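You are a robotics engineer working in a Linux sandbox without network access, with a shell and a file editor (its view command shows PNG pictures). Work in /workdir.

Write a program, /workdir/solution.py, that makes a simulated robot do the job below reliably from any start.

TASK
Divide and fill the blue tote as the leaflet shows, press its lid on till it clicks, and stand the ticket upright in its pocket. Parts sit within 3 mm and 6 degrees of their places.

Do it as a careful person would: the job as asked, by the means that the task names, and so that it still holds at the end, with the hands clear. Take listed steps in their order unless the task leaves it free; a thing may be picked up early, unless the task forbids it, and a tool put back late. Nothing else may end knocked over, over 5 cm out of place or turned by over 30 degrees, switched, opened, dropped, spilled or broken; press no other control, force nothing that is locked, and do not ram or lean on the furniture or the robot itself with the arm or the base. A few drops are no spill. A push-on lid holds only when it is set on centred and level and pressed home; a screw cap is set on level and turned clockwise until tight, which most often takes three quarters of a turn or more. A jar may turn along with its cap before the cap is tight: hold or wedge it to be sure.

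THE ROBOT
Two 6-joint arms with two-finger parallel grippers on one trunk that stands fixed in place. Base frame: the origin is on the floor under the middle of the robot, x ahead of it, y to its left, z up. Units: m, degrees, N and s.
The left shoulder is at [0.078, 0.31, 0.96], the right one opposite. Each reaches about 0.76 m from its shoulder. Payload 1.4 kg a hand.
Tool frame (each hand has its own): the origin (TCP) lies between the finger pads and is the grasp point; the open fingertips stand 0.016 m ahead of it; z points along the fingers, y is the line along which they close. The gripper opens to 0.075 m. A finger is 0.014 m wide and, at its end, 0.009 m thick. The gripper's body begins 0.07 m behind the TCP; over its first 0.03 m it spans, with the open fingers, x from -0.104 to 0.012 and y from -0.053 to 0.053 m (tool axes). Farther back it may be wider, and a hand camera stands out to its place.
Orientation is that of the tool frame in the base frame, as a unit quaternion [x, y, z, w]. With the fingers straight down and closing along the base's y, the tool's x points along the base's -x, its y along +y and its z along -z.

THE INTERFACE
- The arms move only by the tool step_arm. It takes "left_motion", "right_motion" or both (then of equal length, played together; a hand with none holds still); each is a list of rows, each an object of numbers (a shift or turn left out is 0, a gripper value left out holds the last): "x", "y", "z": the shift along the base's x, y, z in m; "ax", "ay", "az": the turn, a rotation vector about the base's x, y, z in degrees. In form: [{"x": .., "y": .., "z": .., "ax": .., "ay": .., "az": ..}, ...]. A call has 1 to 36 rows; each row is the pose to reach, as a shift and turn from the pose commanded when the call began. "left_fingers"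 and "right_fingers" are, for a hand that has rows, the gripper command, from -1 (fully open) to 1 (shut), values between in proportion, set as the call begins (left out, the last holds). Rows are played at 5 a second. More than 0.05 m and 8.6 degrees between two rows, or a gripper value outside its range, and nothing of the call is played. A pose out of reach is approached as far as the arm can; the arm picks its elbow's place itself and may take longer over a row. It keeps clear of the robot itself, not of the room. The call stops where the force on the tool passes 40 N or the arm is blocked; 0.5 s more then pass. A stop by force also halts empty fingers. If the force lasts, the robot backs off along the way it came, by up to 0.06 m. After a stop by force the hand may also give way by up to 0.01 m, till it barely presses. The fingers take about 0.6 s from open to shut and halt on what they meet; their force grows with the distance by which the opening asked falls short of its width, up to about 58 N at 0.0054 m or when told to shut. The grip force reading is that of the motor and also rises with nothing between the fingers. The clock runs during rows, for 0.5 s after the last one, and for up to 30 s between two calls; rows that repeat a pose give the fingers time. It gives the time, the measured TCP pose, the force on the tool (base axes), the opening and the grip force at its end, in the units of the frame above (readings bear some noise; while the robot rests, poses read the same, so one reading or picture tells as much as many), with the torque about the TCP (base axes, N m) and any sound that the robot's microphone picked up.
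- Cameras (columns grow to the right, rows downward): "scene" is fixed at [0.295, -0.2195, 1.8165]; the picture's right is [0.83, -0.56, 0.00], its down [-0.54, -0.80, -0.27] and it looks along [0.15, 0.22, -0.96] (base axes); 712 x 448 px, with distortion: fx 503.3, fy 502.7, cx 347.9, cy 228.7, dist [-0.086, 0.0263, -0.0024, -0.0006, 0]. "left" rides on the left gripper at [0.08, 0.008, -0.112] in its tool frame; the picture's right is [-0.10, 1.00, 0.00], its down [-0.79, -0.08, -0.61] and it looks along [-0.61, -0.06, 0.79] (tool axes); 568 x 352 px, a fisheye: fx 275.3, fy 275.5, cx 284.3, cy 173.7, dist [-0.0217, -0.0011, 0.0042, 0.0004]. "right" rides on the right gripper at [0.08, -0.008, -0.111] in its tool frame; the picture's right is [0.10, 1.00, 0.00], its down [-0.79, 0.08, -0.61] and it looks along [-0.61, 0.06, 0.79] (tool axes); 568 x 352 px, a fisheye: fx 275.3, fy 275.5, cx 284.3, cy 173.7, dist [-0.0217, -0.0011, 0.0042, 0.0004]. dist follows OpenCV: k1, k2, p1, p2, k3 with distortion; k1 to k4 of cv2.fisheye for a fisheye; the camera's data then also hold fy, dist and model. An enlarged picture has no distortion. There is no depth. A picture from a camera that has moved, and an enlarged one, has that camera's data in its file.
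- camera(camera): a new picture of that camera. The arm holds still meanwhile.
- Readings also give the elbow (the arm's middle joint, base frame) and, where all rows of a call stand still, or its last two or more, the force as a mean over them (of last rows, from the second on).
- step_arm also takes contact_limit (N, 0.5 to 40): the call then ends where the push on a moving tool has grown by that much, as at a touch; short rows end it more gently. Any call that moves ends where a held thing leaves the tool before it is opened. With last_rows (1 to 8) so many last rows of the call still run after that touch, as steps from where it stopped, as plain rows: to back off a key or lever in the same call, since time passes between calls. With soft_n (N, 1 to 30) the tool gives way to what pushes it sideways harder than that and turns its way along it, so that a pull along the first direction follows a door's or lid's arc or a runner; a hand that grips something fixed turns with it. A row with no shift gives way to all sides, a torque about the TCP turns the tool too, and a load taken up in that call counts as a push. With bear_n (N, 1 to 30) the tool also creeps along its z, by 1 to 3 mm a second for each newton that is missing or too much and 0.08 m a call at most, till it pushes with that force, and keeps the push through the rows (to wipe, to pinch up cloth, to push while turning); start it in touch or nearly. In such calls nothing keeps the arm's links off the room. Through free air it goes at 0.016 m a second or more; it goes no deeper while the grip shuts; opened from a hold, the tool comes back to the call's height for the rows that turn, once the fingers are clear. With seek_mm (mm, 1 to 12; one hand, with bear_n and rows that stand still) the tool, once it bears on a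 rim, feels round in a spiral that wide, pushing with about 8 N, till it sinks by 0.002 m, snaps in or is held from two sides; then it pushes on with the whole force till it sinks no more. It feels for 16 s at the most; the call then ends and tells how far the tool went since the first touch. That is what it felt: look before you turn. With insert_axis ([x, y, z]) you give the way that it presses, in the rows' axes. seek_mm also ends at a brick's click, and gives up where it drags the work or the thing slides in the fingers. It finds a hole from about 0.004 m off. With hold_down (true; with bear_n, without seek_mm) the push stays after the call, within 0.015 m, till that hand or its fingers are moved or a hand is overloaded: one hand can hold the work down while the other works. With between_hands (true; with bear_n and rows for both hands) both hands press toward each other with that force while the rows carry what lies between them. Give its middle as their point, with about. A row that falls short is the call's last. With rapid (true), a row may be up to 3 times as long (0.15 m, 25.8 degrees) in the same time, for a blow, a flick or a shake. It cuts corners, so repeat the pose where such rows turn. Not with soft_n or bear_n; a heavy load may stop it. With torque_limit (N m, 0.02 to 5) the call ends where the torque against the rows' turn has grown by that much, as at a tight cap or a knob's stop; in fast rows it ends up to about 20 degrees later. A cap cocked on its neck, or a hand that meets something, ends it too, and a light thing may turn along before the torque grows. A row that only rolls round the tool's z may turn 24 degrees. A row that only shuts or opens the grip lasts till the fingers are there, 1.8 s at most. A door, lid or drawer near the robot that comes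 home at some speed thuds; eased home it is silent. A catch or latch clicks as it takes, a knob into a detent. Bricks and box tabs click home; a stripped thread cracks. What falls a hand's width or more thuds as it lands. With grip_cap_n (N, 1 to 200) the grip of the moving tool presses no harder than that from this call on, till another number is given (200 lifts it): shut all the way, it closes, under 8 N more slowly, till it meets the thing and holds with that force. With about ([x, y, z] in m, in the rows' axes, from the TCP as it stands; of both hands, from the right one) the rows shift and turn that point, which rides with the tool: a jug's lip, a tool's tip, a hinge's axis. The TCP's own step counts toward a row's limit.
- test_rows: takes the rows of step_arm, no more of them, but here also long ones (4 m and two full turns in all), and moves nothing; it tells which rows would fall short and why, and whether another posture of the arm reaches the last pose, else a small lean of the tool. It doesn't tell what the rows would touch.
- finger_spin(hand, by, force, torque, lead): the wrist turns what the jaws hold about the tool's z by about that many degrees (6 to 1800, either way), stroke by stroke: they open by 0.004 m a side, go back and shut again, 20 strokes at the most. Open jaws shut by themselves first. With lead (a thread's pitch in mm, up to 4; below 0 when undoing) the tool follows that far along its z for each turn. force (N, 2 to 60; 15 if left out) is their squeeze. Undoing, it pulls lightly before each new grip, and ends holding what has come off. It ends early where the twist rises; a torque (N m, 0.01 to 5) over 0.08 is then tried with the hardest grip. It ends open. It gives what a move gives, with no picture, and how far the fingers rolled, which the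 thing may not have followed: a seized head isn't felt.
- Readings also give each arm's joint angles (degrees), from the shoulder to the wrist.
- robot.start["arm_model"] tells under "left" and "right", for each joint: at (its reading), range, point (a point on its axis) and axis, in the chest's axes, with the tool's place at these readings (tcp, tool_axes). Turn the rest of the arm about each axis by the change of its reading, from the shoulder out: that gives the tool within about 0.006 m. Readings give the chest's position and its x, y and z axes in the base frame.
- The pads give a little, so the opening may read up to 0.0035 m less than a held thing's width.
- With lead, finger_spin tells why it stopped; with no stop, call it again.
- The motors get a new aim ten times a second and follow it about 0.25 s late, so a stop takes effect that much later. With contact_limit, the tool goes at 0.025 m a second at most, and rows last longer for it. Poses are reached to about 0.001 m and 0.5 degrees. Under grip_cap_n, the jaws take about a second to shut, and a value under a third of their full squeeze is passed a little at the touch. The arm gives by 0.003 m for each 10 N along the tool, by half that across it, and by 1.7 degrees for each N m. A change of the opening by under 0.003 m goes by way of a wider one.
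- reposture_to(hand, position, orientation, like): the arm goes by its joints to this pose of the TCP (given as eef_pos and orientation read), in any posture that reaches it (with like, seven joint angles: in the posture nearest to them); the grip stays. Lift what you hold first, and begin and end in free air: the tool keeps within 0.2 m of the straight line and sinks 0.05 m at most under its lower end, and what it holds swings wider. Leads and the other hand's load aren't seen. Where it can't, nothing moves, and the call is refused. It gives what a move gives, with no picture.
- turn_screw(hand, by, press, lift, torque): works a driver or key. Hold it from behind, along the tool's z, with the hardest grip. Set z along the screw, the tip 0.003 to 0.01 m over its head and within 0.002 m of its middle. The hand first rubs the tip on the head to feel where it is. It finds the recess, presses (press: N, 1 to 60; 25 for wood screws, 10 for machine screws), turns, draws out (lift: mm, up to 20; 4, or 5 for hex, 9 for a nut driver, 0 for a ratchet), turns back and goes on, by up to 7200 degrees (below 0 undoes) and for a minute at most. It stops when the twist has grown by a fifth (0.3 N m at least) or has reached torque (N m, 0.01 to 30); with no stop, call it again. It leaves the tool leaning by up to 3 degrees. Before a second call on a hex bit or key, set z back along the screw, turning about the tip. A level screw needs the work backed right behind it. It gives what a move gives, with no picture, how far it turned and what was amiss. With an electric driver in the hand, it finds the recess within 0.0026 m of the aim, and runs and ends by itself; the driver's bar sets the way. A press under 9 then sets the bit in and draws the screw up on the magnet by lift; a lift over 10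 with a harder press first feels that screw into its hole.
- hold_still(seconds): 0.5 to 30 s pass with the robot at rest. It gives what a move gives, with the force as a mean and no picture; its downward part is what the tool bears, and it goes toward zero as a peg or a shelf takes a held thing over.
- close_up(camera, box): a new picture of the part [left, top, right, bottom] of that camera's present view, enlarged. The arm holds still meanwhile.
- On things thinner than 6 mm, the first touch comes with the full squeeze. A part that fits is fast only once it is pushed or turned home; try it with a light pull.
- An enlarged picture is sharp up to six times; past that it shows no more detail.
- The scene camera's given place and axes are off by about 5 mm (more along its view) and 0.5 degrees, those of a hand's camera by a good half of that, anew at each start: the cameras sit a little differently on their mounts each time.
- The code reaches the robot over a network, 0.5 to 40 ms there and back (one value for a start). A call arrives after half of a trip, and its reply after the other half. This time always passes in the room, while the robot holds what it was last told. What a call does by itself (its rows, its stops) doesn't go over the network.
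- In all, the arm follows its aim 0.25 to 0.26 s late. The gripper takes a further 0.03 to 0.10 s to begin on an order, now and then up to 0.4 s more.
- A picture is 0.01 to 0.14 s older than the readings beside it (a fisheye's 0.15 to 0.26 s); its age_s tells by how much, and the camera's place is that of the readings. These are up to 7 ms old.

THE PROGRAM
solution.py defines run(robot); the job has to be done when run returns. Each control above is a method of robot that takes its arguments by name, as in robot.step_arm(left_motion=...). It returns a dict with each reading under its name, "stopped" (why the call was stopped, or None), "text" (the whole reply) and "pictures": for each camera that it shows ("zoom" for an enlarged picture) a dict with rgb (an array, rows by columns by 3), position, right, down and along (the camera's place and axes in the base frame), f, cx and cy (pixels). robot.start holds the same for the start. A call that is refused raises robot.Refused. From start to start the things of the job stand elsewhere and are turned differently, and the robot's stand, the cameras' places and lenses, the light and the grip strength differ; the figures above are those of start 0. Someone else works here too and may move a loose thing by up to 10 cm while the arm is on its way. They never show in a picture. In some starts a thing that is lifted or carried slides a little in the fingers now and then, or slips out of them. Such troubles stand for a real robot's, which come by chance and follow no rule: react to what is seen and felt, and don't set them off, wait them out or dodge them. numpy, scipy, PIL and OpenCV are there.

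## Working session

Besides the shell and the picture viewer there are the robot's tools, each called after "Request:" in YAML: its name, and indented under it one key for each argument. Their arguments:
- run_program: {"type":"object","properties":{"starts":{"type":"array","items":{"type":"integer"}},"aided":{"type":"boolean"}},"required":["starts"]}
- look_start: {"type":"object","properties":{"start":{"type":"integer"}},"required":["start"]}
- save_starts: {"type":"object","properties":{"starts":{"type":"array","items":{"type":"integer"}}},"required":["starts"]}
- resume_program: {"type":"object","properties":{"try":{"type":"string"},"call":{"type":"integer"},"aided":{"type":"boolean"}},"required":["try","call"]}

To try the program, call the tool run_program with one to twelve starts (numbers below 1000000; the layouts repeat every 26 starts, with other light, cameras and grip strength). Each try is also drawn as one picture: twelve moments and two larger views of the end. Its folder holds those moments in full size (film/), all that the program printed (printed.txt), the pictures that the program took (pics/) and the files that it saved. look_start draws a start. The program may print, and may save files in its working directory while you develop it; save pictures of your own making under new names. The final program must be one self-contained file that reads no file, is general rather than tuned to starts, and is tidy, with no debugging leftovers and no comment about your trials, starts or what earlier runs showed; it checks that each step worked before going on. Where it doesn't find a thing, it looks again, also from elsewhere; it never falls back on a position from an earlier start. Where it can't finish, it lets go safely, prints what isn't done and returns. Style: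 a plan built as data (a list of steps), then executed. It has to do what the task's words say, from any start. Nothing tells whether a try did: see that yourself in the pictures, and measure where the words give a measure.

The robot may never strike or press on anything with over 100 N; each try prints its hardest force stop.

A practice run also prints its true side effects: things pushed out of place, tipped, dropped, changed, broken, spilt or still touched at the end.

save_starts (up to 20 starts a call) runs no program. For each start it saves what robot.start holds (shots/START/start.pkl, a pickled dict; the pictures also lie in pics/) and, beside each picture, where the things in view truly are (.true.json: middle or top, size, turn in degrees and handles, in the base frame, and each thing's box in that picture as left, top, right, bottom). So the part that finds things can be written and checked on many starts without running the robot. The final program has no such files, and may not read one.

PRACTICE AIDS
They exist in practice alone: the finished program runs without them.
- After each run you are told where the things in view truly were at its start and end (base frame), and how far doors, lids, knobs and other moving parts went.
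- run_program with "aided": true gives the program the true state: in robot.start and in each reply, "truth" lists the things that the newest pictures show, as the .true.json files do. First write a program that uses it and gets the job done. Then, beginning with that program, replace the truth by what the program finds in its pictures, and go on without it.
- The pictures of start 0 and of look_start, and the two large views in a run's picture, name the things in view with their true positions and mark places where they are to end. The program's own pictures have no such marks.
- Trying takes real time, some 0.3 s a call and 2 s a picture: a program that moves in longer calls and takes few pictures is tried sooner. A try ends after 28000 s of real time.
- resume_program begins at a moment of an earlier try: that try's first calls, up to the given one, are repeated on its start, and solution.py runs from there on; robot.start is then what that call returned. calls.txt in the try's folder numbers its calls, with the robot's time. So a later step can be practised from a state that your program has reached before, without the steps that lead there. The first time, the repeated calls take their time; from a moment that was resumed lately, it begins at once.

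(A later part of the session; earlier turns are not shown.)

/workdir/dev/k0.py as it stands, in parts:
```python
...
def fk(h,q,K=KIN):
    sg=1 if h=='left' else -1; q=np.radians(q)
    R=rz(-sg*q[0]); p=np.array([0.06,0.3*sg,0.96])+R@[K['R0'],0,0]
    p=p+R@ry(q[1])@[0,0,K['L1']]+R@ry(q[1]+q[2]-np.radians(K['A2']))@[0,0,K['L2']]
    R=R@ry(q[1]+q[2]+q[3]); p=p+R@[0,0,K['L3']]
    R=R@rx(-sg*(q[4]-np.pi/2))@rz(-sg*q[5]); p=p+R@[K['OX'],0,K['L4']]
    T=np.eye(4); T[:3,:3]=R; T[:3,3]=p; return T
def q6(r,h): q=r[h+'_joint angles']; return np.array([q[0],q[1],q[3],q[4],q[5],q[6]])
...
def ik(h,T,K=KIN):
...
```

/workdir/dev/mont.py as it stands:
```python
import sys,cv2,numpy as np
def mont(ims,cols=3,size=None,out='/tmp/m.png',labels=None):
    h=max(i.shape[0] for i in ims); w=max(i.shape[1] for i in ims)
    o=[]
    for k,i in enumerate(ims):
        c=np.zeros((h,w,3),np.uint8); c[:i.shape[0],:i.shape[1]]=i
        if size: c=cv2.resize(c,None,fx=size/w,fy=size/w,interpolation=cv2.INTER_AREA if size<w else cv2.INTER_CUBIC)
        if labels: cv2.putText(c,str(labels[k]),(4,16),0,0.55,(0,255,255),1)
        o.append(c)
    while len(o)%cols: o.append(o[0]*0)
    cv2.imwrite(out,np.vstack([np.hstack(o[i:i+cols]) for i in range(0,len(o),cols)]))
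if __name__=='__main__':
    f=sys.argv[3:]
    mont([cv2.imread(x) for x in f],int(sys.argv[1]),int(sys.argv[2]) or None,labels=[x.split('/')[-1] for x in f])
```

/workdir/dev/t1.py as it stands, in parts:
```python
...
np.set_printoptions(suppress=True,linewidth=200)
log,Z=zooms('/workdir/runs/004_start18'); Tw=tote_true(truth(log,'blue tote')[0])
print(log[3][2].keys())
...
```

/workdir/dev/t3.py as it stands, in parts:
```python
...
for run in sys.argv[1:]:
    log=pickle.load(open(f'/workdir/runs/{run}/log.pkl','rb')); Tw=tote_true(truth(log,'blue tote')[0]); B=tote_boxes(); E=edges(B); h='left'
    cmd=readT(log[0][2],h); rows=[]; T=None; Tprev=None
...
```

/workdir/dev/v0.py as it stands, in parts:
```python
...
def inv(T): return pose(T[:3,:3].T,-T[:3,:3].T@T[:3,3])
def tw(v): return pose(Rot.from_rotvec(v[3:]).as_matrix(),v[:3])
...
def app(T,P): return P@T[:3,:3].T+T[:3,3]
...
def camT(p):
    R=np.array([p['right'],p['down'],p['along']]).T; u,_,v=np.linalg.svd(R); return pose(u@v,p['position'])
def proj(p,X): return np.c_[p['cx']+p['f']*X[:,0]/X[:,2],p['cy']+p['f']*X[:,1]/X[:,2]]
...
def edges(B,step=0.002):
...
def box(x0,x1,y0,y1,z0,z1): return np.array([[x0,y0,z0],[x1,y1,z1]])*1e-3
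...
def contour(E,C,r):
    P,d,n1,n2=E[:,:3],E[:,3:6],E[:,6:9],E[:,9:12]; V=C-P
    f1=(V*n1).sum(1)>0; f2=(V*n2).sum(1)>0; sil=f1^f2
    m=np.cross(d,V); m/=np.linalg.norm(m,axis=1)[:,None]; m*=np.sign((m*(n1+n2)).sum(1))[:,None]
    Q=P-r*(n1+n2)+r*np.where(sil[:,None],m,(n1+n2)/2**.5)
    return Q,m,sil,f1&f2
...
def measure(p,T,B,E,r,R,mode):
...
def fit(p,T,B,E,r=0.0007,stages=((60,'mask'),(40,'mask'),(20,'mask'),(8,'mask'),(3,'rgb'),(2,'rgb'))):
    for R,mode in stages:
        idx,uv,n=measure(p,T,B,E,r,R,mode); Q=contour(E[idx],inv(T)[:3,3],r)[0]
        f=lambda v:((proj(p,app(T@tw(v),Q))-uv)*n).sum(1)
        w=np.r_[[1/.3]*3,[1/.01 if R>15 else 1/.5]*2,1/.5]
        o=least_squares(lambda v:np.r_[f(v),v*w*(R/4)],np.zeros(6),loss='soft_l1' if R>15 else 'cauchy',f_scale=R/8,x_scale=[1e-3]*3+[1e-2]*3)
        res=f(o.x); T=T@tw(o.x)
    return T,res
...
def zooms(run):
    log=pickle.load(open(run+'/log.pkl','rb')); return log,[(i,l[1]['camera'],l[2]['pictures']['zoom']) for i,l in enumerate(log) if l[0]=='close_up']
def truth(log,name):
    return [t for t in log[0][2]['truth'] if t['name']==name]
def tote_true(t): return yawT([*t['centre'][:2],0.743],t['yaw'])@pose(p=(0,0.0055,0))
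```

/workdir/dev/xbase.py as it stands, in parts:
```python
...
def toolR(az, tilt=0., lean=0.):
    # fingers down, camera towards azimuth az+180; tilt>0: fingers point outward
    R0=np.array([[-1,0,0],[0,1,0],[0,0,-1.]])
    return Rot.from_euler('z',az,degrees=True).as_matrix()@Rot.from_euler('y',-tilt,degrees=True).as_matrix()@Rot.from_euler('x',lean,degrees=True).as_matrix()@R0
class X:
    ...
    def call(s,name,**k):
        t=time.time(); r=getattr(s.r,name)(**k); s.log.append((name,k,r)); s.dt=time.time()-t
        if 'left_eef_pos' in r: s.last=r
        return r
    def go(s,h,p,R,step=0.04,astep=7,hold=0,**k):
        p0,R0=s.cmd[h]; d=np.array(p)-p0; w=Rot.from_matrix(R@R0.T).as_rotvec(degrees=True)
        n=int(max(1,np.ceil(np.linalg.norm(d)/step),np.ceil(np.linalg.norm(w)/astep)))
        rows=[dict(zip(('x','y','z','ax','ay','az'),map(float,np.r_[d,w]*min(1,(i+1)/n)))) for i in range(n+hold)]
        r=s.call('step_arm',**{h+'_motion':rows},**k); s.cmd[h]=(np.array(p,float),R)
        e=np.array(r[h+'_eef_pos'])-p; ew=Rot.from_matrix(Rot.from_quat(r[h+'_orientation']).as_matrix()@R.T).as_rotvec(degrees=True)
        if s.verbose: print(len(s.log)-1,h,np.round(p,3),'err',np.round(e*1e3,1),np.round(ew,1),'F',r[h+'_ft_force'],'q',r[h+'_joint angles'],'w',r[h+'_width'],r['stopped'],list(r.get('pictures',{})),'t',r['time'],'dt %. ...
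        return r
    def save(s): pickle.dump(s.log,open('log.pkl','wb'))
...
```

View /tmp/m.png

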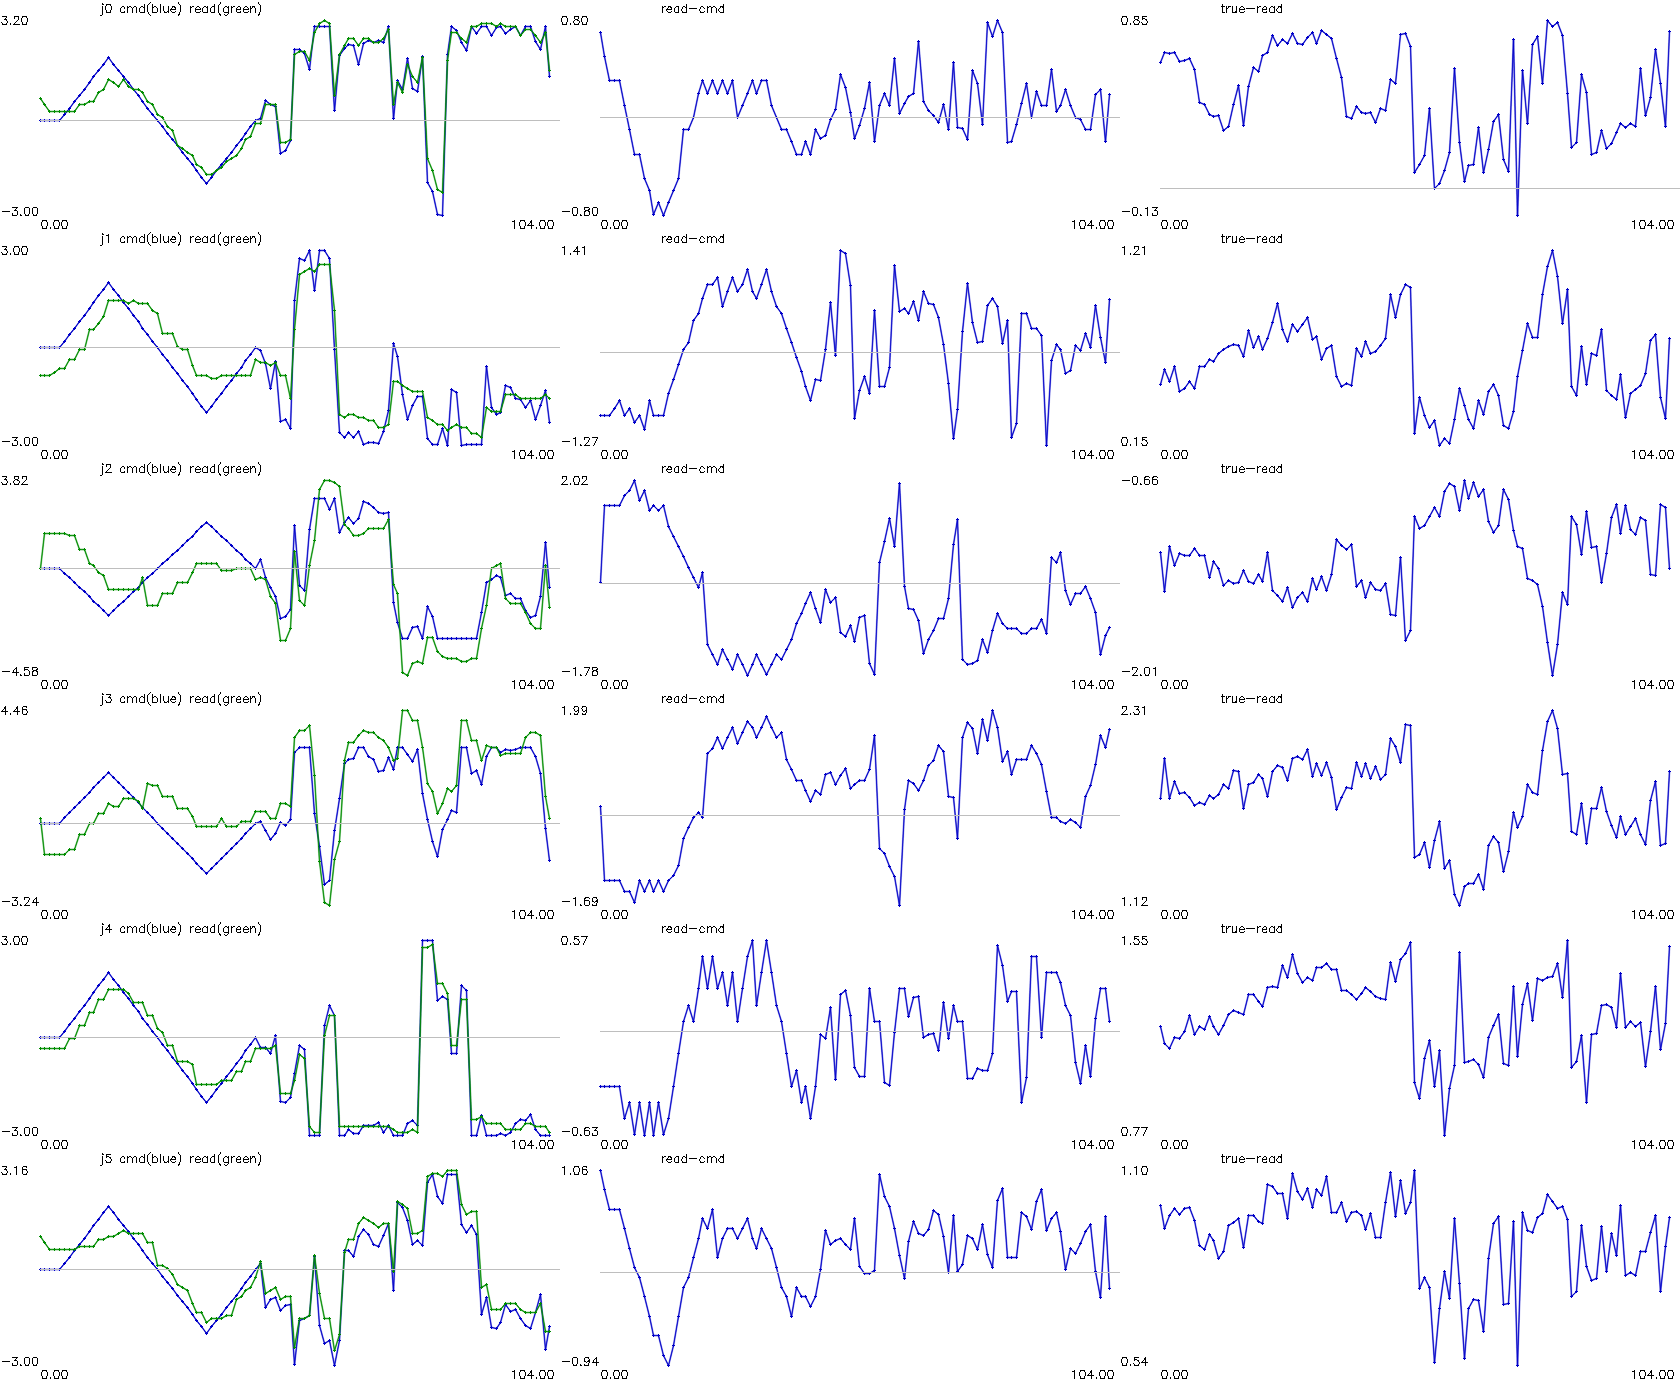

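```bash
cd /workdir/dev; cat > t5.py <<'E'
from v0 import *; from mont import mont
np.set_printoptions(suppress=True,linewidth=200,precision=3)
def tb(v):
    L,W,H,t,px,pd,ph=66,*v[:6]
    return np.array([box(-L,L,-W,-W+t,0,H),box(-L,L,W-t,W,0,H),box(-L,-L+t,-W,W,0,H),box(L-t,L,-W,W,0,H),box(-L,L,-W,W,0,3),box(-px,px,-W-pd,-W,0,ph)])
v0=np.array([57.5,44,3,36,11,20,0.7,0.0])
V=[]
for run,sel in (('004_start18',range(6)),('005_start18',(0,5,10)),('006_start2',(0,50,60))):
    log,Z=zooms('/workdir/runs/'+run); Tw=tote_true(truth(log,'blue tote')[0])
    B=tb(v0); E=edges(B)
    for k in sel:
        p=Z[k][2]; T,res=fit(p,inv(camT(p))@Tw,B,E); V.append([p,T])
v=v0.copy()
def shift(E,v,vr):  # move sample coordinates with the box faces they lie on
    Br,Bn=tb(vr),tb(v); E=E.copy()
    for a in range(3):
        old=Br[:,:,a].ravel(); new=Bn[:,:,a].ravel(); d=abs(E[:,a][:,None]-old); k=d.argmin(1); on=(d.min(1)<1e-7)&(E[:,3+a]==0)
        E[on,a]=new[k[on]]
    return E
for it in range(4):
    B=tb(v); E=edges(B); M=[measure(p,T,B,E,v[6]*1e-3,3 if it<2 else 2,'all') for p,T in V]; vr=v.copy()
    def f(x,split=False):
        Es=shift(E,x[:8],vr); out=[]
        for k,((p,T),(idx,uv,n)) in enumerate(zip(V,M)):
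            Q=contour(Es[idx],inv(T)[:3,3],x[6]*1e-3)[0]
            out.append(((proj(p,app(T@tw(x[8+6*k:14+6*k]*1e-3),Q))-uv)*n).sum(1)+x[7])
        return out if split else np.concatenate(out)
    o=least_squares(f,np.r_[v,np.zeros(6*len(V))],loss='cauchy',f_scale=0.2,diff_step=None); R=f(o.x,True); v=o.x[:8]
    for k in range(len(V)): V[k][1]=V[k][1]@tw(o.x[8+6*k:14+6*k]*1e-3)
    print(v,[np.median(abs(r)).round(2) for r in R])
pickle.dump(V,open('toteviews.pkl','wb'))
ims=[]
for (p,T),(idx,uv,n),r in zip(V,M,R):
    im=p['rgb'][...,::-1].copy()
    for u,nn,e in zip(uv,n,r): cv2.line(im,tuple(np.round(u).astype(int)),tuple(np.round(u-nn*e*15).astype(int)),(0,255,255),1)
    ims.append(im)
mont([ims[i] for i in (0,2,5,6,8,10)],3)
E
python3 t5.py
```

```text
[57.476 43.906  2.963 36.86  10.551 21.293  0.778  0.197] [np.float64(0.16), np.float64(0.07), np.float64(0.09), np.float64(0.09), np.float64(0.06), np.float64(0.11), np.float64(0.13), np.float64(0.24), np.float64(0.12), np.float64(0.1), np.float64(0.07), np.float64(0.11)]
[57.508 44.037  3.028 37.052 10.531 22.096  0.843  0.073] [np.float64(0.16), np.float64(0.08), np.float64(0.1), np.float64(0.09), np.float64(0.08), np.float64(0.12), np.float64(0.14), np.float64(0.22), np.float64(0.13), np.float64(0.11), np.float64(0.08), np.float64(0.14)]
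[57.497 44.041  3.008 37.04  10.534 22.166  0.849  0.103] [np.float64(0.15), np.float64(0.06), np.float64(0.09), np.float64(0.09), np.float64(0.07), np.float64(0.11), np.float64(0.13), np.float64(0.22), np.float64(0.11), np.float64(0.1), np.float64(0.07), np.float64(0.14)]
[57.5   44.067  3.018 37.047 10.536 22.188  0.867  0.089] [np.float64(0.17), np.float64(0.07), np.float64(0.09), np.float64(0.09), np.float64(0.06), np.float64(0.11), np.float64(0.13), np.float64(0.23), np.float64(0.11), np.float64(0.09), np.float64(0.07), np.float64(0.13)]
```

View /tmp/m.png

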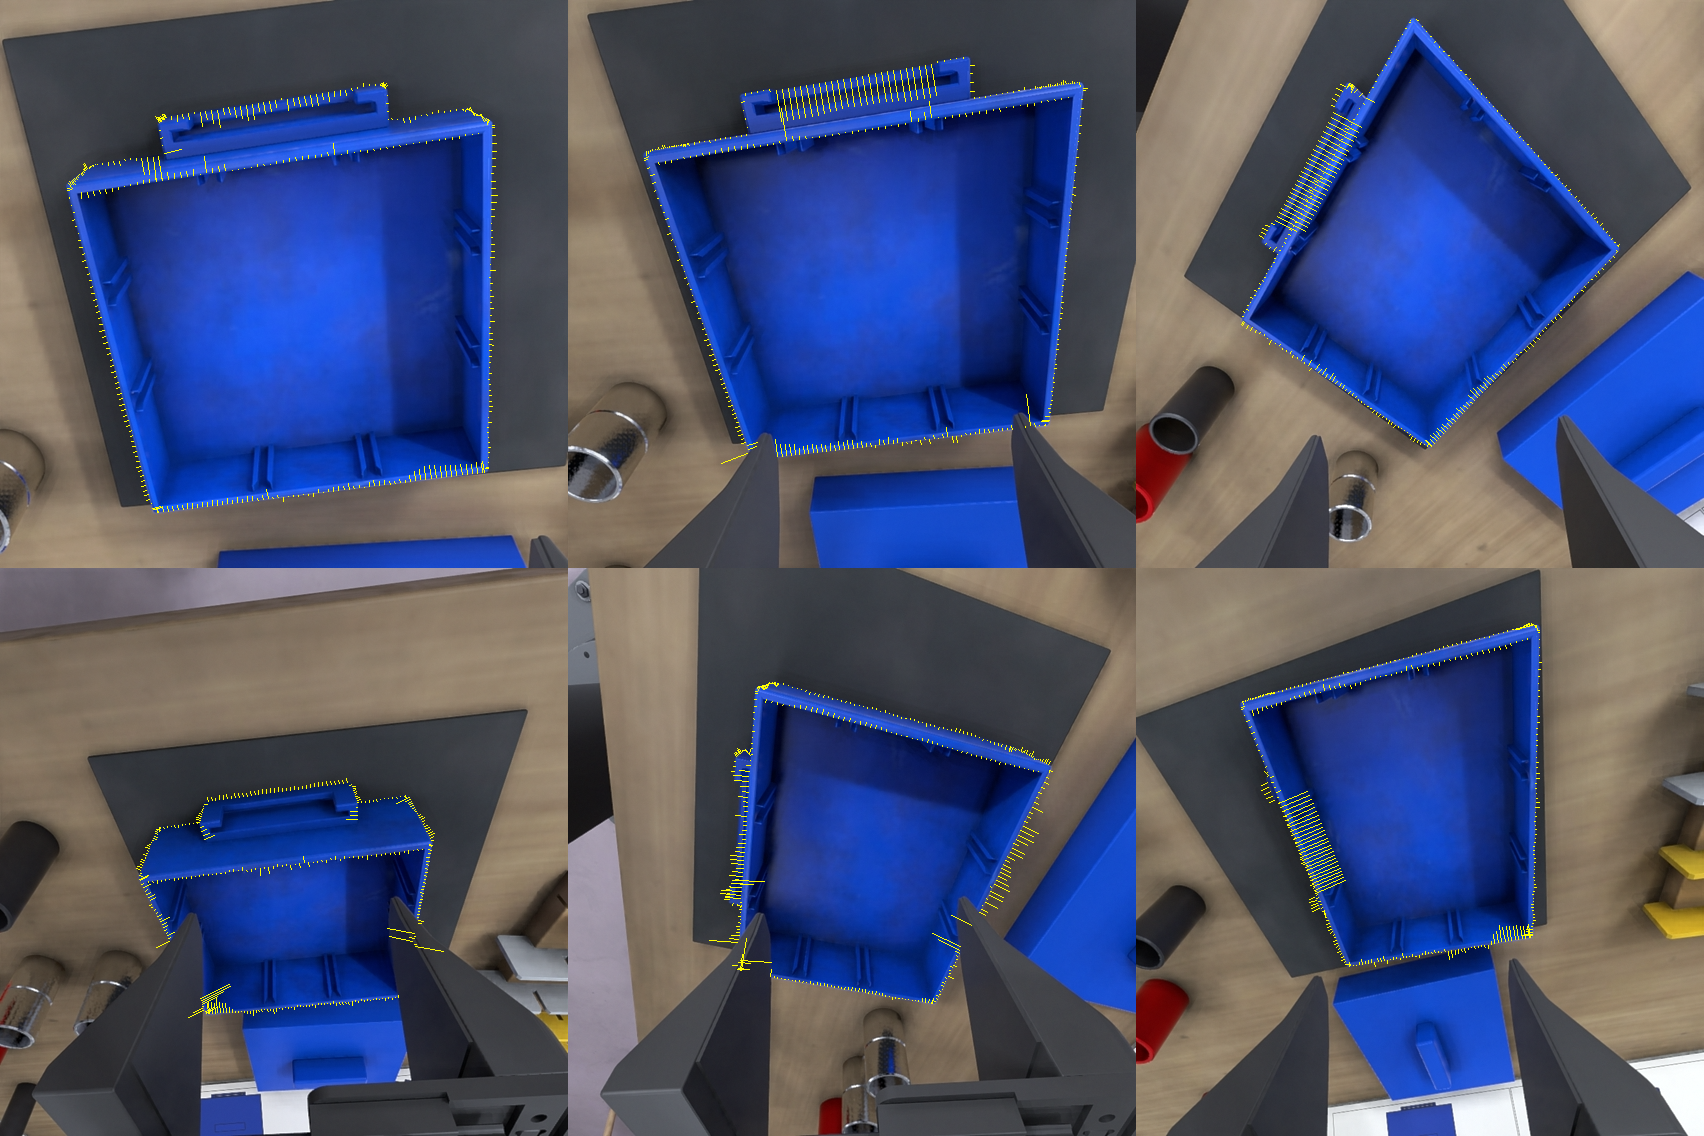

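```bash
cd /workdir/dev; cat >> v0.py <<'E'
def ortho(p,T,axis,val,ra,rb,s=8,gamma=0.7,grid=5):
    ax=[a for a in range(3) if a!=axis]; a=np.arange(ra[0],ra[1],1/s); b=np.arange(rb[1],rb[0],-1/s); A,Bb=np.meshgrid(a,b)
    P=np.zeros((A.size,3)); P[:,axis]=val; P[:,ax[0]]=A.ravel(); P[:,ax[1]]=Bb.ravel()
    uv=proj(p,app(T,P*1e-3)).astype(np.float32).reshape(*A.shape,2)
    im=cv2.remap(p['rgb'][...,::-1].copy(),uv[...,0],uv[...,1],cv2.INTER_CUBIC).astype(float)
    if gamma=='b': g=im[...,0]; lo,hi=np.percentile(g,[1,99.5]); im=np.dstack([np.clip((g-lo)/(hi-lo),0,1)*255]*3).astype(np.uint8)
    else: im=(255*(im/255)**gamma).astype(np.uint8)
    for x in range(int(np.ceil(ra[0])),int(ra[1])):
        u=int(round((x-ra[0])*s)); cv2.line(im,(u,0),(u,8 if x%grid else 16),(0,255,255),1)
        if x%grid==0:
            cv2.putText(im,str(x),(u-8,28),0,0.35,(0,255,255),1)
            for y in range(int(np.ceil(rb[0])),int(rb[1])):
                if y%grid==0: cv2.circle(im,(u,int(round((rb[1]-y)*s))),1,(0,0,255),-1)
    for y in range(int(np.ceil(rb[0])),int(rb[1])):
        v=int(round((rb[1]-y)*s)); cv2.line(im,(0,v),(8 if y%grid else 16,v),(0,255,255),1)
        if y%grid==0: cv2.putText(im,str(y),(18,v+4),0,0.35,(0,255,255),1)
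    return im
E
cat > t6.py <<'E'
from v0 import *; from mont import mont
V=pickle.load(open('toteviews.pkl','rb'))
log,Z=zooms('/workdir/runs/005_start18')
for i,(p,T) in enumerate(V[:9]): print(i,np.round(inv(T)[:3,3]*1e3))
ims=[ortho(Z[14][2],V[8][1],0,63-4,(-35,35),(0,48),gamma='b'),ortho(Z[12][2],V[8][1],0,63-4,(-35,35),(0,48),gamma='b'),ortho(Z[9][2],V[7][1],1,54.5-4,(-35,35),(0,48),gamma='b'),
ortho(V[2][0],V[2][1],2,22,(5,45),(-75,-48),14,gamma='b'),ortho(Z[8][2],V[7][1],1,-68,(-45,-5),(-2,26),14,gamma='b'),ortho(Z[1][2],V[6][1],2,22,(5,45),(-75,-48),14,gamma='b'),
ortho(V[3][0],V[3][1],2,40,(-70,-30),(-35,-8),14,gamma='b'),ortho(V[4][0],V[4][1],2,40,(30,70),(-8,25),14,gamma='b'),ortho(V[0][0],V[0][1],2,40,(-40,0),(-62,-40),14,gamma='b')]
mont(ims,3)
E
python3 t6.py
```

```text
0 [ -8. -87. 337.]
1 [ -1. -58. 273.]
2 [ -3. -59. 222.]
3 [-55.   6. 262.]
4 [ 53. -25. 259.]
5 [-44. -36. 269.]
6 [ -10. -156.  189.]
7 [ -21. -221.  153.]
8 [-79. -27. 208.]
```

View /tmp/m.png

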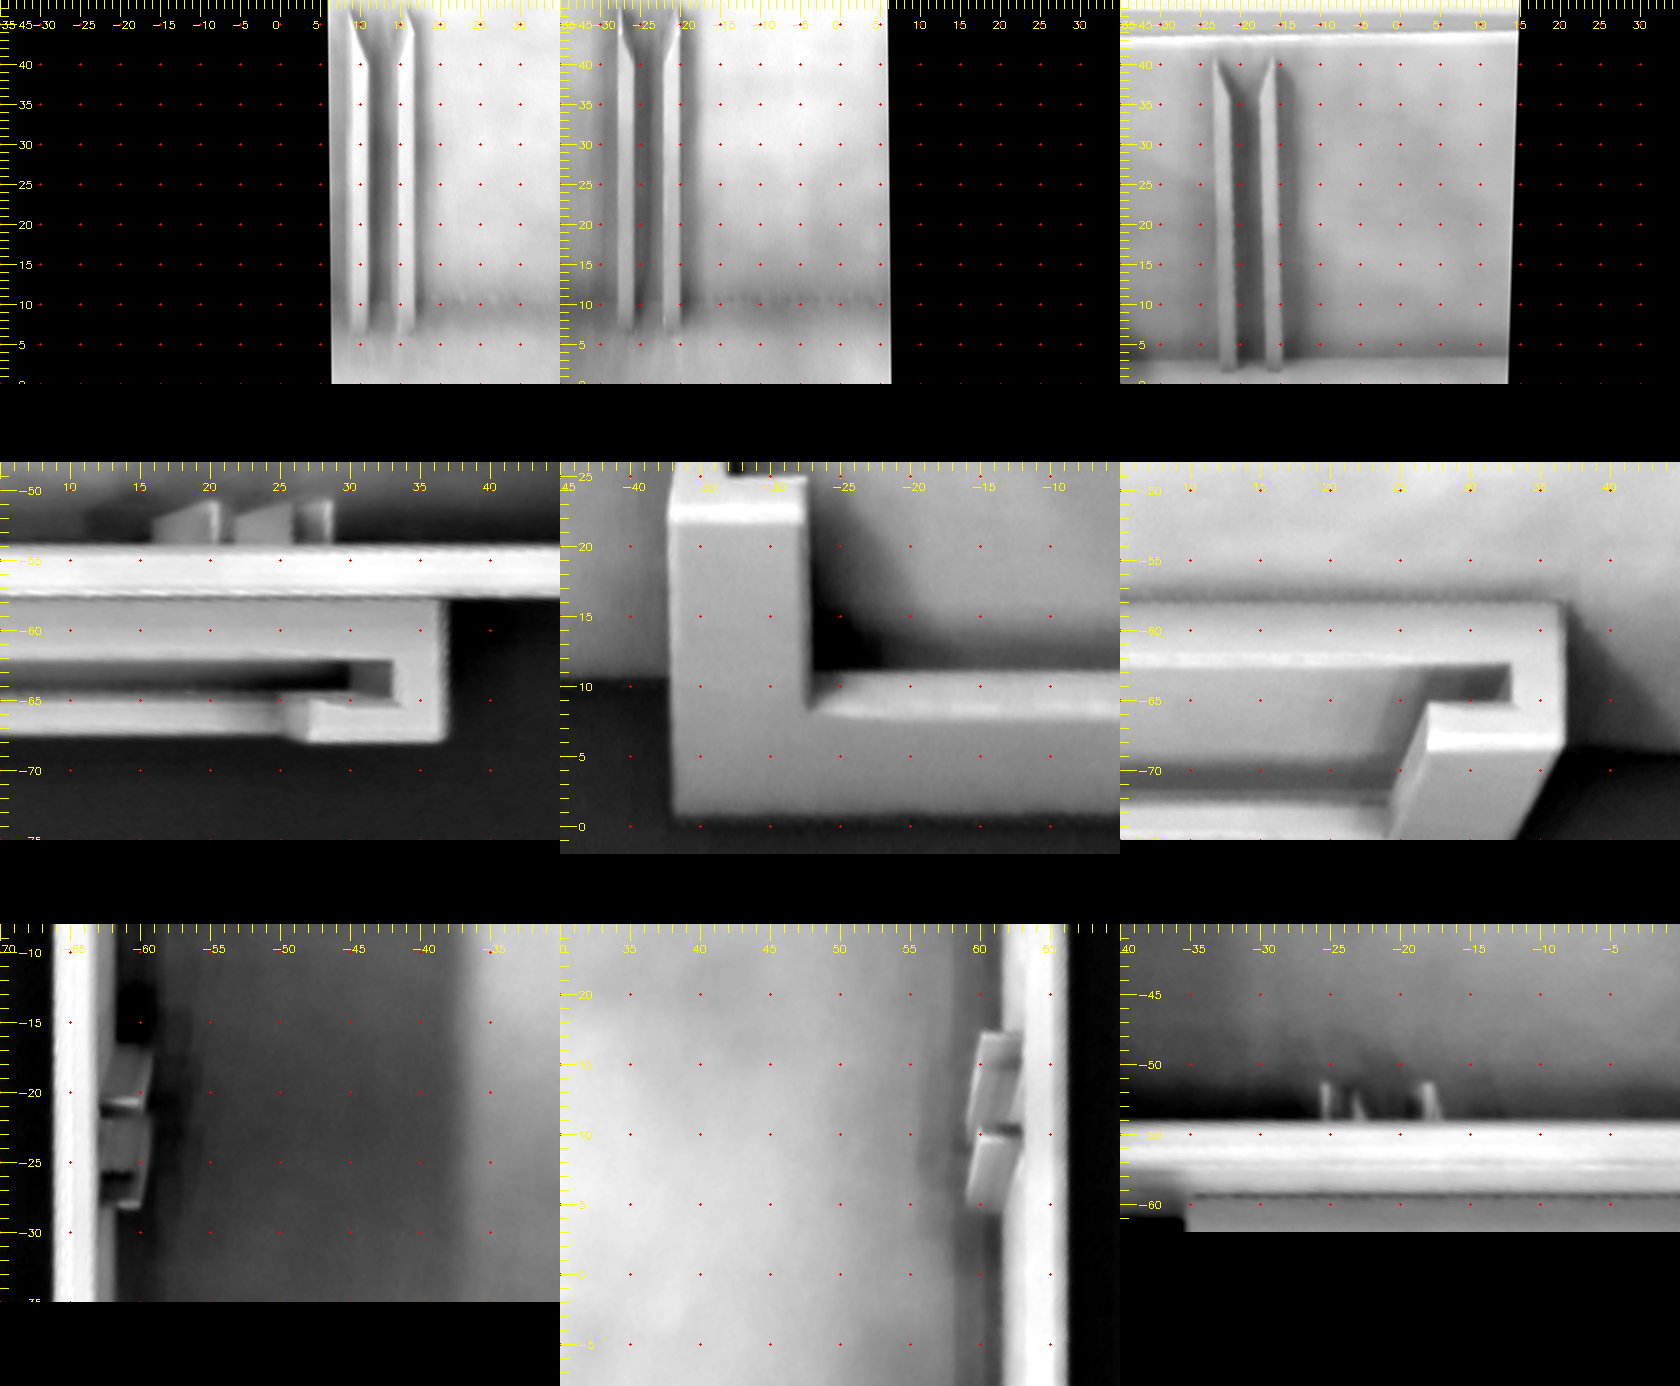

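```bash
cd /workdir; cat > dev/x4.py <<'E'
def gq(x,h,q,hold=1,**k):
    T=fk(h,q); return x.go(h,T[:3,3],T[:3,:3],hold=hold,**k)
def run(robot):
    x=X(robot); T={t['name']:t for t in robot.start['truth']}
    sc=robot.start['pictures']['scene']
    import cv2
    def px(P):
        Xc=(np.array(P)-sc['position'])@np.array([sc['right'],sc['down'],sc['along']]).T
        return cv2.projectPoints(Xc.reshape(1,1,3),np.zeros(3),np.zeros(3),np.array([[sc['f'],0,sc['cx']],[0,sc['fy'],sc['cy']],[0,0,1]]),np.array(sc['dist'],float))[0].ravel()
    P=np.array([0.30,-0.47,0.90])
    x.go('right',P,toolR(-20),astep=5)
    for az,f in ((-20,0),(-20,1),(-110,0),(-110,1),(-110,-1),(70,0)):
        x.go('right',P,toolR(az),astep=5,hold=4,right_fingers=f)
        u=px(P+[0,0,.035]); x.call('close_up',camera='scene',box=[int(u[0]-150),int(max(0,u[1]-100)),int(u[0]+150),int(u[1]+90)])
        u=px(P); x.call('close_up',camera='scene',box=[int(u[0]-70),int(max(0,u[1]-45)),int(u[0]+70),int(u[1]+45)])
    x.go('right',[0.33,-0.1,1.0],toolR(0,20),astep=5)
    for f in (-1,-.6,-.2,.2,.6,.9,1):
        x.go('right',[0.33,-0.1,1.0],toolR(0,20),hold=4,right_fingers=f)
        x.call('close_up',camera='right',box=[184,100,384,300])
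    x.go('right',[0.3,-0.35,1.0],toolR(0,0),astep=5)
    c=np.array(T['blue tote']['centre']); h='left'
    x.go(h,c+[0.0,0,0.2],toolR(-30,5),astep=5)
    x.go(h,c+[0.02,0,0.1],toolR(-30,5))
    M=np.eye(4); M[:3,3],M[:3,:3]=x.cmd[h]; q0=ik(h,M)
    rng=np.random.default_rng(0)
    def shot(): x.call('hold_still',seconds=0.5); x.call('close_up',camera=h,box=[130,0,438,180])
    def rows(qs):
        p0,R0=x.cmd[h]; out=[]
        for q in qs:
            M=fk(h,q); out.append(dict(zip(('x','y','z','ax','ay','az'),map(float,np.r_[M[:3,3]-p0,Rot.from_matrix(M[:3,:3]@R0.T).as_rotvec(degrees=True)]))))
        x.call('step_arm',left_motion=out); x.cmd[h]=(M[:3,3],M[:3,:3])
    A=np.array([2,-2,-2.5,2.5,2,2.5])
    for i in range(20):
        d=rng.uniform(-.5,.5,6)*(i>3); rows([q0+d+A*k for k in (.6,1,1,.75,.5,.25,0)]); shot()
    for i in range(20):
        d=rng.uniform(-.5,.5,6)*(i>3); rows([q0+d+A*k for k in (.5,.8,0,-.65,0,.55,0,-.48,0,.4,0,-.33,0,.27,0,-.2,0,.15,0,-.1,0)]); shot()
    for i in range(20):
        d=rng.uniform(-.5,.5,6)*(i>3); rows([q0+d+A*0.9*(1-k/20)*(-1)**k for k in range(21)]); shot()
    for i in range(15):
        rows([q0+np.array([1,1,-1,1,1,1.])*0.25*(i if i<7 else 14-i)]); shot()
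    x.save()
E
cat dev/xbase.py dev/k0.py dev/x4.py > solution.py
```

```text
(no output)
```

Request:
run_program:
  starts: [14]
  aided: true

```text
start 14: the program crashed; ended at 15 s after 17 calls; force stops 0; side effects: none; picture: runs/007_start14/film.png
truly, at the start (base frame, m): blue tote middle [0.372, -0.007, 0.765], turned 89.0 degrees; long divider middle [0.372, 0.239, 0.765], turned -87.0 degrees; short divider middle [0.448, 0.243, 0.765], turned -87.0 degrees; long divider middle [0.41, 0.241, 0.765], turned -87.0 degrees; short divider middle [0.486, 0.245, 0.765], turned -87.0 degrees; blacked spacer tube middle [0.311, 0.14, 0.77], turned -178.0 degrees; blacked spacer tube middle [0.364, -0.26, 0.77], turned 132.0 degrees; blacked spacer tube middle [0.569, -0.312, 0.77], turned 119.0 degrees; grooved chrome ferrule middle [0.657, -0.237, 0.77], turned -59.0 degrees; grooved chrome ferrule middle [0.305, -0.162, 0.77], turned 143.0 degrees; grooved chrome ferrule middle [0.438, -0.3, 0.77], turned 68.0 degrees; anodised grip sleeve middle [0.481, -0.363, 0.77], turned -178.0 degrees; anodised grip sleeve middle [0.537, -0.14, 0.77], turned 5.0 degrees; anodised grip sleeve middle [0.366, -0.17, 0.77], turned 155.0 degrees; batch ticket middle [0.334, 0.238, 0.768], turned -87.0 degrees; tote lid middle [0.544, -0.01, 0.767], turned -90.0 degrees
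truly, at the end (base frame, m): blue tote middle [0.372, -0.007, 0.765], turned 89.0 degrees; long divider middle [0.372, 0.239, 0.765], turned -87.0 degrees; short divider middle [0.448, 0.243, 0.765], turned -87.0 degrees; long divider middle [0.41, 0.241, 0.765], turned -87.0 degrees; short divider middle [0.486, 0.245, 0.765], turned -87.0 degrees; blacked spacer tube middle [0.311, 0.14, 0.77], turned -178.0 degrees; blacked spacer tube middle [0.364, -0.26, 0.77], turned 132.0 degrees; blacked spacer tube middle [0.569, -0.312, 0.77], turned 119.0 degrees; grooved chrome ferrule middle [0.657, -0.237, 0.77], turned -59.0 degrees; grooved chrome ferrule middle [0.305, -0.162, 0.77], turned 143.0 degrees; grooved chrome ferrule middle [0.438, -0.3, 0.77], turned 68.0 degrees; anodised grip sleeve middle [0.481, -0.363, 0.77], turned -178.0 degrees; anodised grip sleeve middle [0.537, -0.14, 0.77], turned 5.0 degrees; anodised grip sleeve middle [0.366, -0.17, 0.77], turned 155.0 degrees; batch ticket middle [0.334, 0.238, 0.768], turned -87.0 degrees; tote lid middle [0.544, -0.01, 0.767], turned -90.0 degrees
Traceback (most recent call last):
  File "solution.py", line 73, in run
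    x.go('right',P,toolR(az),astep=5,hold=4,right_fingers=f)
    ~~~~^^^^^^^^^^^^^^^^^^^^^^^^^^^^^^^^^^^^^^^^^^^^^^^^^^^^
  File "solution.py", line 20, in go
    r=s.call('step_arm',**{h+'_motion':rows},**k); s.cmd[h]=(np.array(p,float),R)
  File "solution.py", line 13, in call
    t=time.time(); r=getattr(s.r,name)(**k); s.log.append((name,k,r)); s.dt=time.time()-t
                     ~~~~~~~~~~~~~~~~~^^^^^
Refused: the rows must be a list of 1 to 36 entries
```

```bash
cd /workdir; d=$(ls -d runs/*|tail -1); cd $d/pics; python3 /workdir/dev/mont.py 4 426 $(ls *zoom.png | head -12); python3 -c "
import cv2,numpy as np
i=cv2.imread('/tmp/m.png').astype(float)/255
cv2.imwrite('/tmp/m.png',(255*i**0.55).astype(np.uint8))"
```

```text
(no output)
```

View /tmp/m.png

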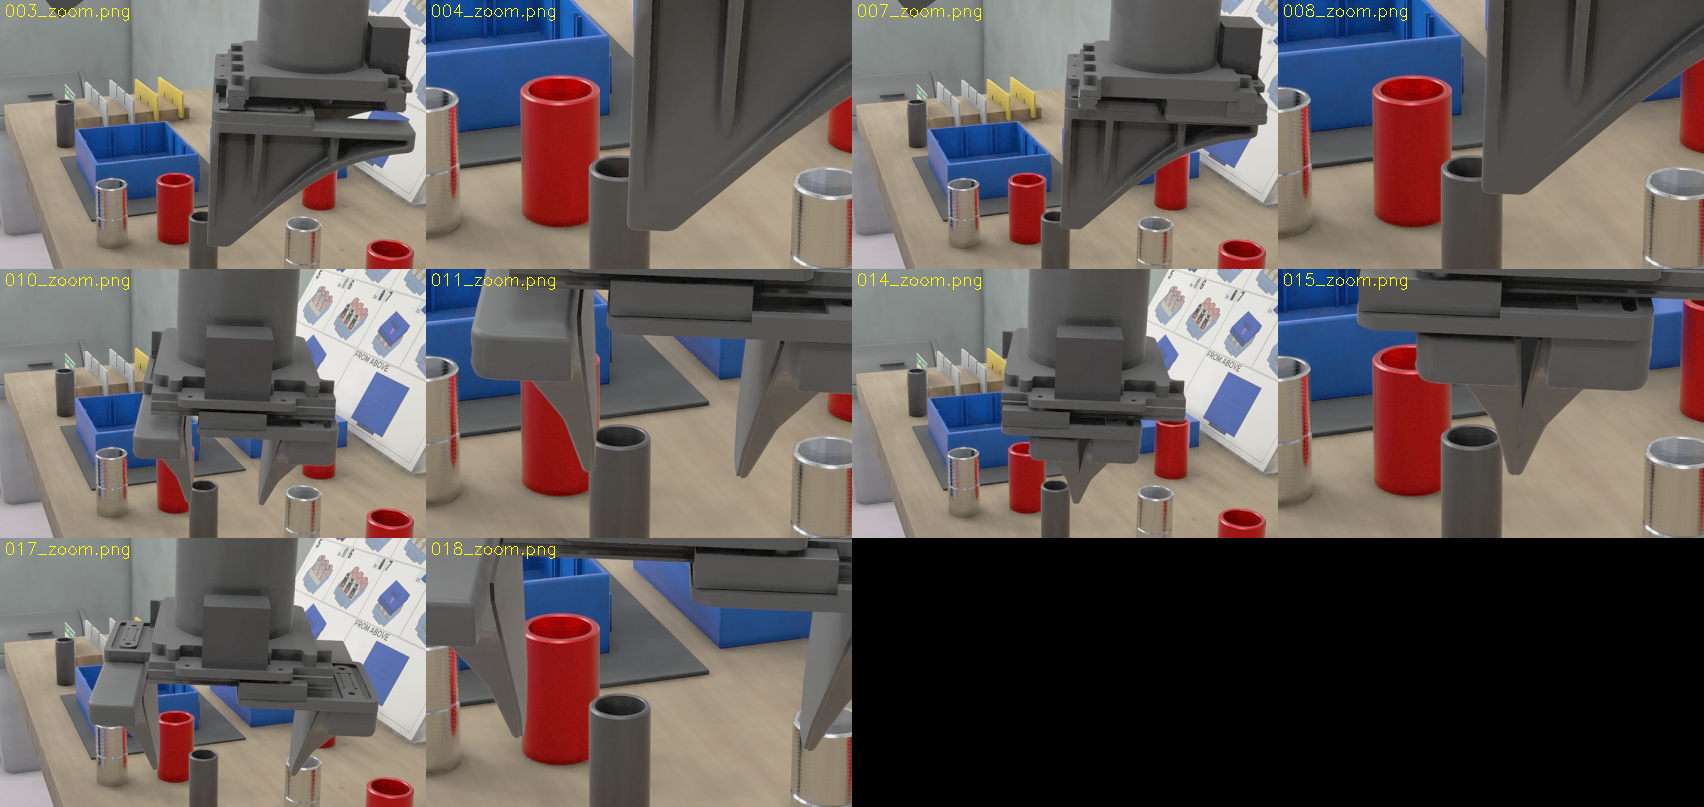

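```bash
cd /workdir; sed -i 's/,(-110,-1),(70,0))/,(-110,-1),(-20,-1),(70,0),(70,1))/' dev/x4.py; cat dev/xbase.py dev/k0.py dev/x4.py > solution.py
```

```text
(no output)
```

Request:
run_program:
  starts: [14]
  aided: true

```text
start 14: the program crashed; ended at 227 s after 164 calls; force stops 0; side effects: none; picture: runs/008_start14/film.png
truly, at the start (base frame, m): blue tote middle [0.372, -0.007, 0.765], turned 89.0 degrees; long divider middle [0.372, 0.239, 0.765], turned -87.0 degrees; short divider middle [0.448, 0.243, 0.765], turned -87.0 degrees; long divider middle [0.41, 0.241, 0.765], turned -87.0 degrees; short divider middle [0.486, 0.245, 0.765], turned -87.0 degrees; blacked spacer tube middle [0.311, 0.14, 0.77], turned -178.0 degrees; blacked spacer tube middle [0.364, -0.26, 0.77], turned 132.0 degrees; blacked spacer tube middle [0.569, -0.312, 0.77], turned 119.0 degrees; grooved chrome ferrule middle [0.657, -0.237, 0.77], turned -59.0 degrees; grooved chrome ferrule middle [0.305, -0.162, 0.77], turned 143.0 degrees; grooved chrome ferrule middle [0.438, -0.3, 0.77], turned 68.0 degrees; anodised grip sleeve middle [0.481, -0.363, 0.77], turned -178.0 degrees; anodised grip sleeve middle [0.537, -0.14, 0.77], turned 5.0 degrees; anodised grip sleeve middle [0.366, -0.17, 0.77], turned 155.0 degrees; batch ticket middle [0.334, 0.238, 0.768], turned -87.0 degrees; tote lid middle [0.544, -0.01, 0.767], turned -90.0 degrees
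truly, at the end (base frame, m): blue tote middle [0.372, -0.007, 0.765], turned 89.0 degrees; long divider middle [0.372, 0.239, 0.765], turned -87.0 degrees; short divider middle [0.448, 0.243, 0.765], turned -87.0 degrees; long divider middle [0.41, 0.241, 0.765], turned -87.0 degrees; short divider middle [0.486, 0.245, 0.765], turned -87.0 degrees; blacked spacer tube middle [0.311, 0.14, 0.77], turned -178.0 degrees; blacked spacer tube middle [0.364, -0.26, 0.77], turned 132.0 degrees; blacked spacer tube middle [0.569, -0.312, 0.77], turned 119.0 degrees; grooved chrome ferrule middle [0.657, -0.237, 0.77], turned -59.0 degrees; grooved chrome ferrule middle [0.305, -0.162, 0.77], turned 143.0 degrees; grooved chrome ferrule middle [0.438, -0.3, 0.77], turned 68.0 degrees; anodised grip sleeve middle [0.481, -0.363, 0.77], turned -178.0 degrees; anodised grip sleeve middle [0.537, -0.14, 0.77], turned 5.0 degrees; anodised grip sleeve middle [0.366, -0.17, 0.77], turned 155.0 degrees; batch ticket middle [0.334, 0.238, 0.768], turned -87.0 degrees; tote lid middle [0.544, -0.01, 0.767], turned -90.0 degrees
Traceback (most recent call last):
  File "solution.py", line 98, in run
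    d=rng.uniform(-.5,.5,6)*(i>3); rows([q0+d+A*0.9*(1-k/20)*(-1)**k for k in range(21)]); shot()
                                   ~~~~^^^^^^^^^^^^^^^^^^^^^^^^^^^^^^^^^^^^^^^^^^^^^^^^^^
  File "solution.py", line 91, in rows
    x.call('step_arm',left_motion=out); x.cmd[h]=(M[:3,3],M[:3,:3])
    ~~~~~~^^^^^^^^^^^^^^^^^^^^^^^^^^^^
  File "solution.py", line 13, in call
    t=time.time(); r=getattr(s.r,name)(**k); s.log.append((name,k,r)); s.dt=time.time()-t
                     ~~~~~~~~~~~~~~~~~^^^^^
Refused: row 2 steps farther than a row can; nothing moved
```

```bash
cd /workdir/dev; d=$(ls -d ../runs/*|tail -1); cat > t7.py <<'E'
from v0 import *; from k0 import *; from mont import mont; import sys
log,Z=zooms(sys.argv[1]); ims=[]
for k,(axis,val,ra,rb) in {2:(1,-5,(-110,25),(-85,25)),3:(1,-3,(-50,20),(-30,25)),7:(0,0,(-35,35),(-35,25)),15:(0,7,(-35,35),(-35,25)),14:(0,7,(-70,70),(-90,25)),13:(0,7,(-35,35),(-35,25))}.items():
    i,h,p=Z[k]; r=[l[2] for l in log[:i] if l[0]=='step_arm'][-1]
    print(r['right_width'])
    T=inv(camT(p))@fk('right',q6(r,'right'))
    ims.append(ortho(p,T,axis,val,ra,rb,s=560/(ra[1]-ra[0]),gamma=0.5,grid=5 if ra[1]-ra[0]<100 else 10))
mont(ims,3)
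E
python3 t7.py $d
```

```text
Traceback (most recent call last):
  File "/workdir/dev/t7.py", line 2, in <module>
    log,Z=zooms(sys.argv[1]); ims=[]
          ~~~~~^^^^^^^^^^^^^
  File "/workdir/dev/v0.py", line 84, in zooms
    log=pickle.load(open(run+'/log.pkl','rb')); return log,[(i,l[1]['camera'],l[2]['pictures']['zoom']) for i,l in enumerate(log) if l[0]=='close_up']
                    ~~~~^^^^^^^^^^^^^^^^^^^^^
FileNotFoundError: [Errno 2] No such file or directory: '../runs/008_start14/log.pkl'
```

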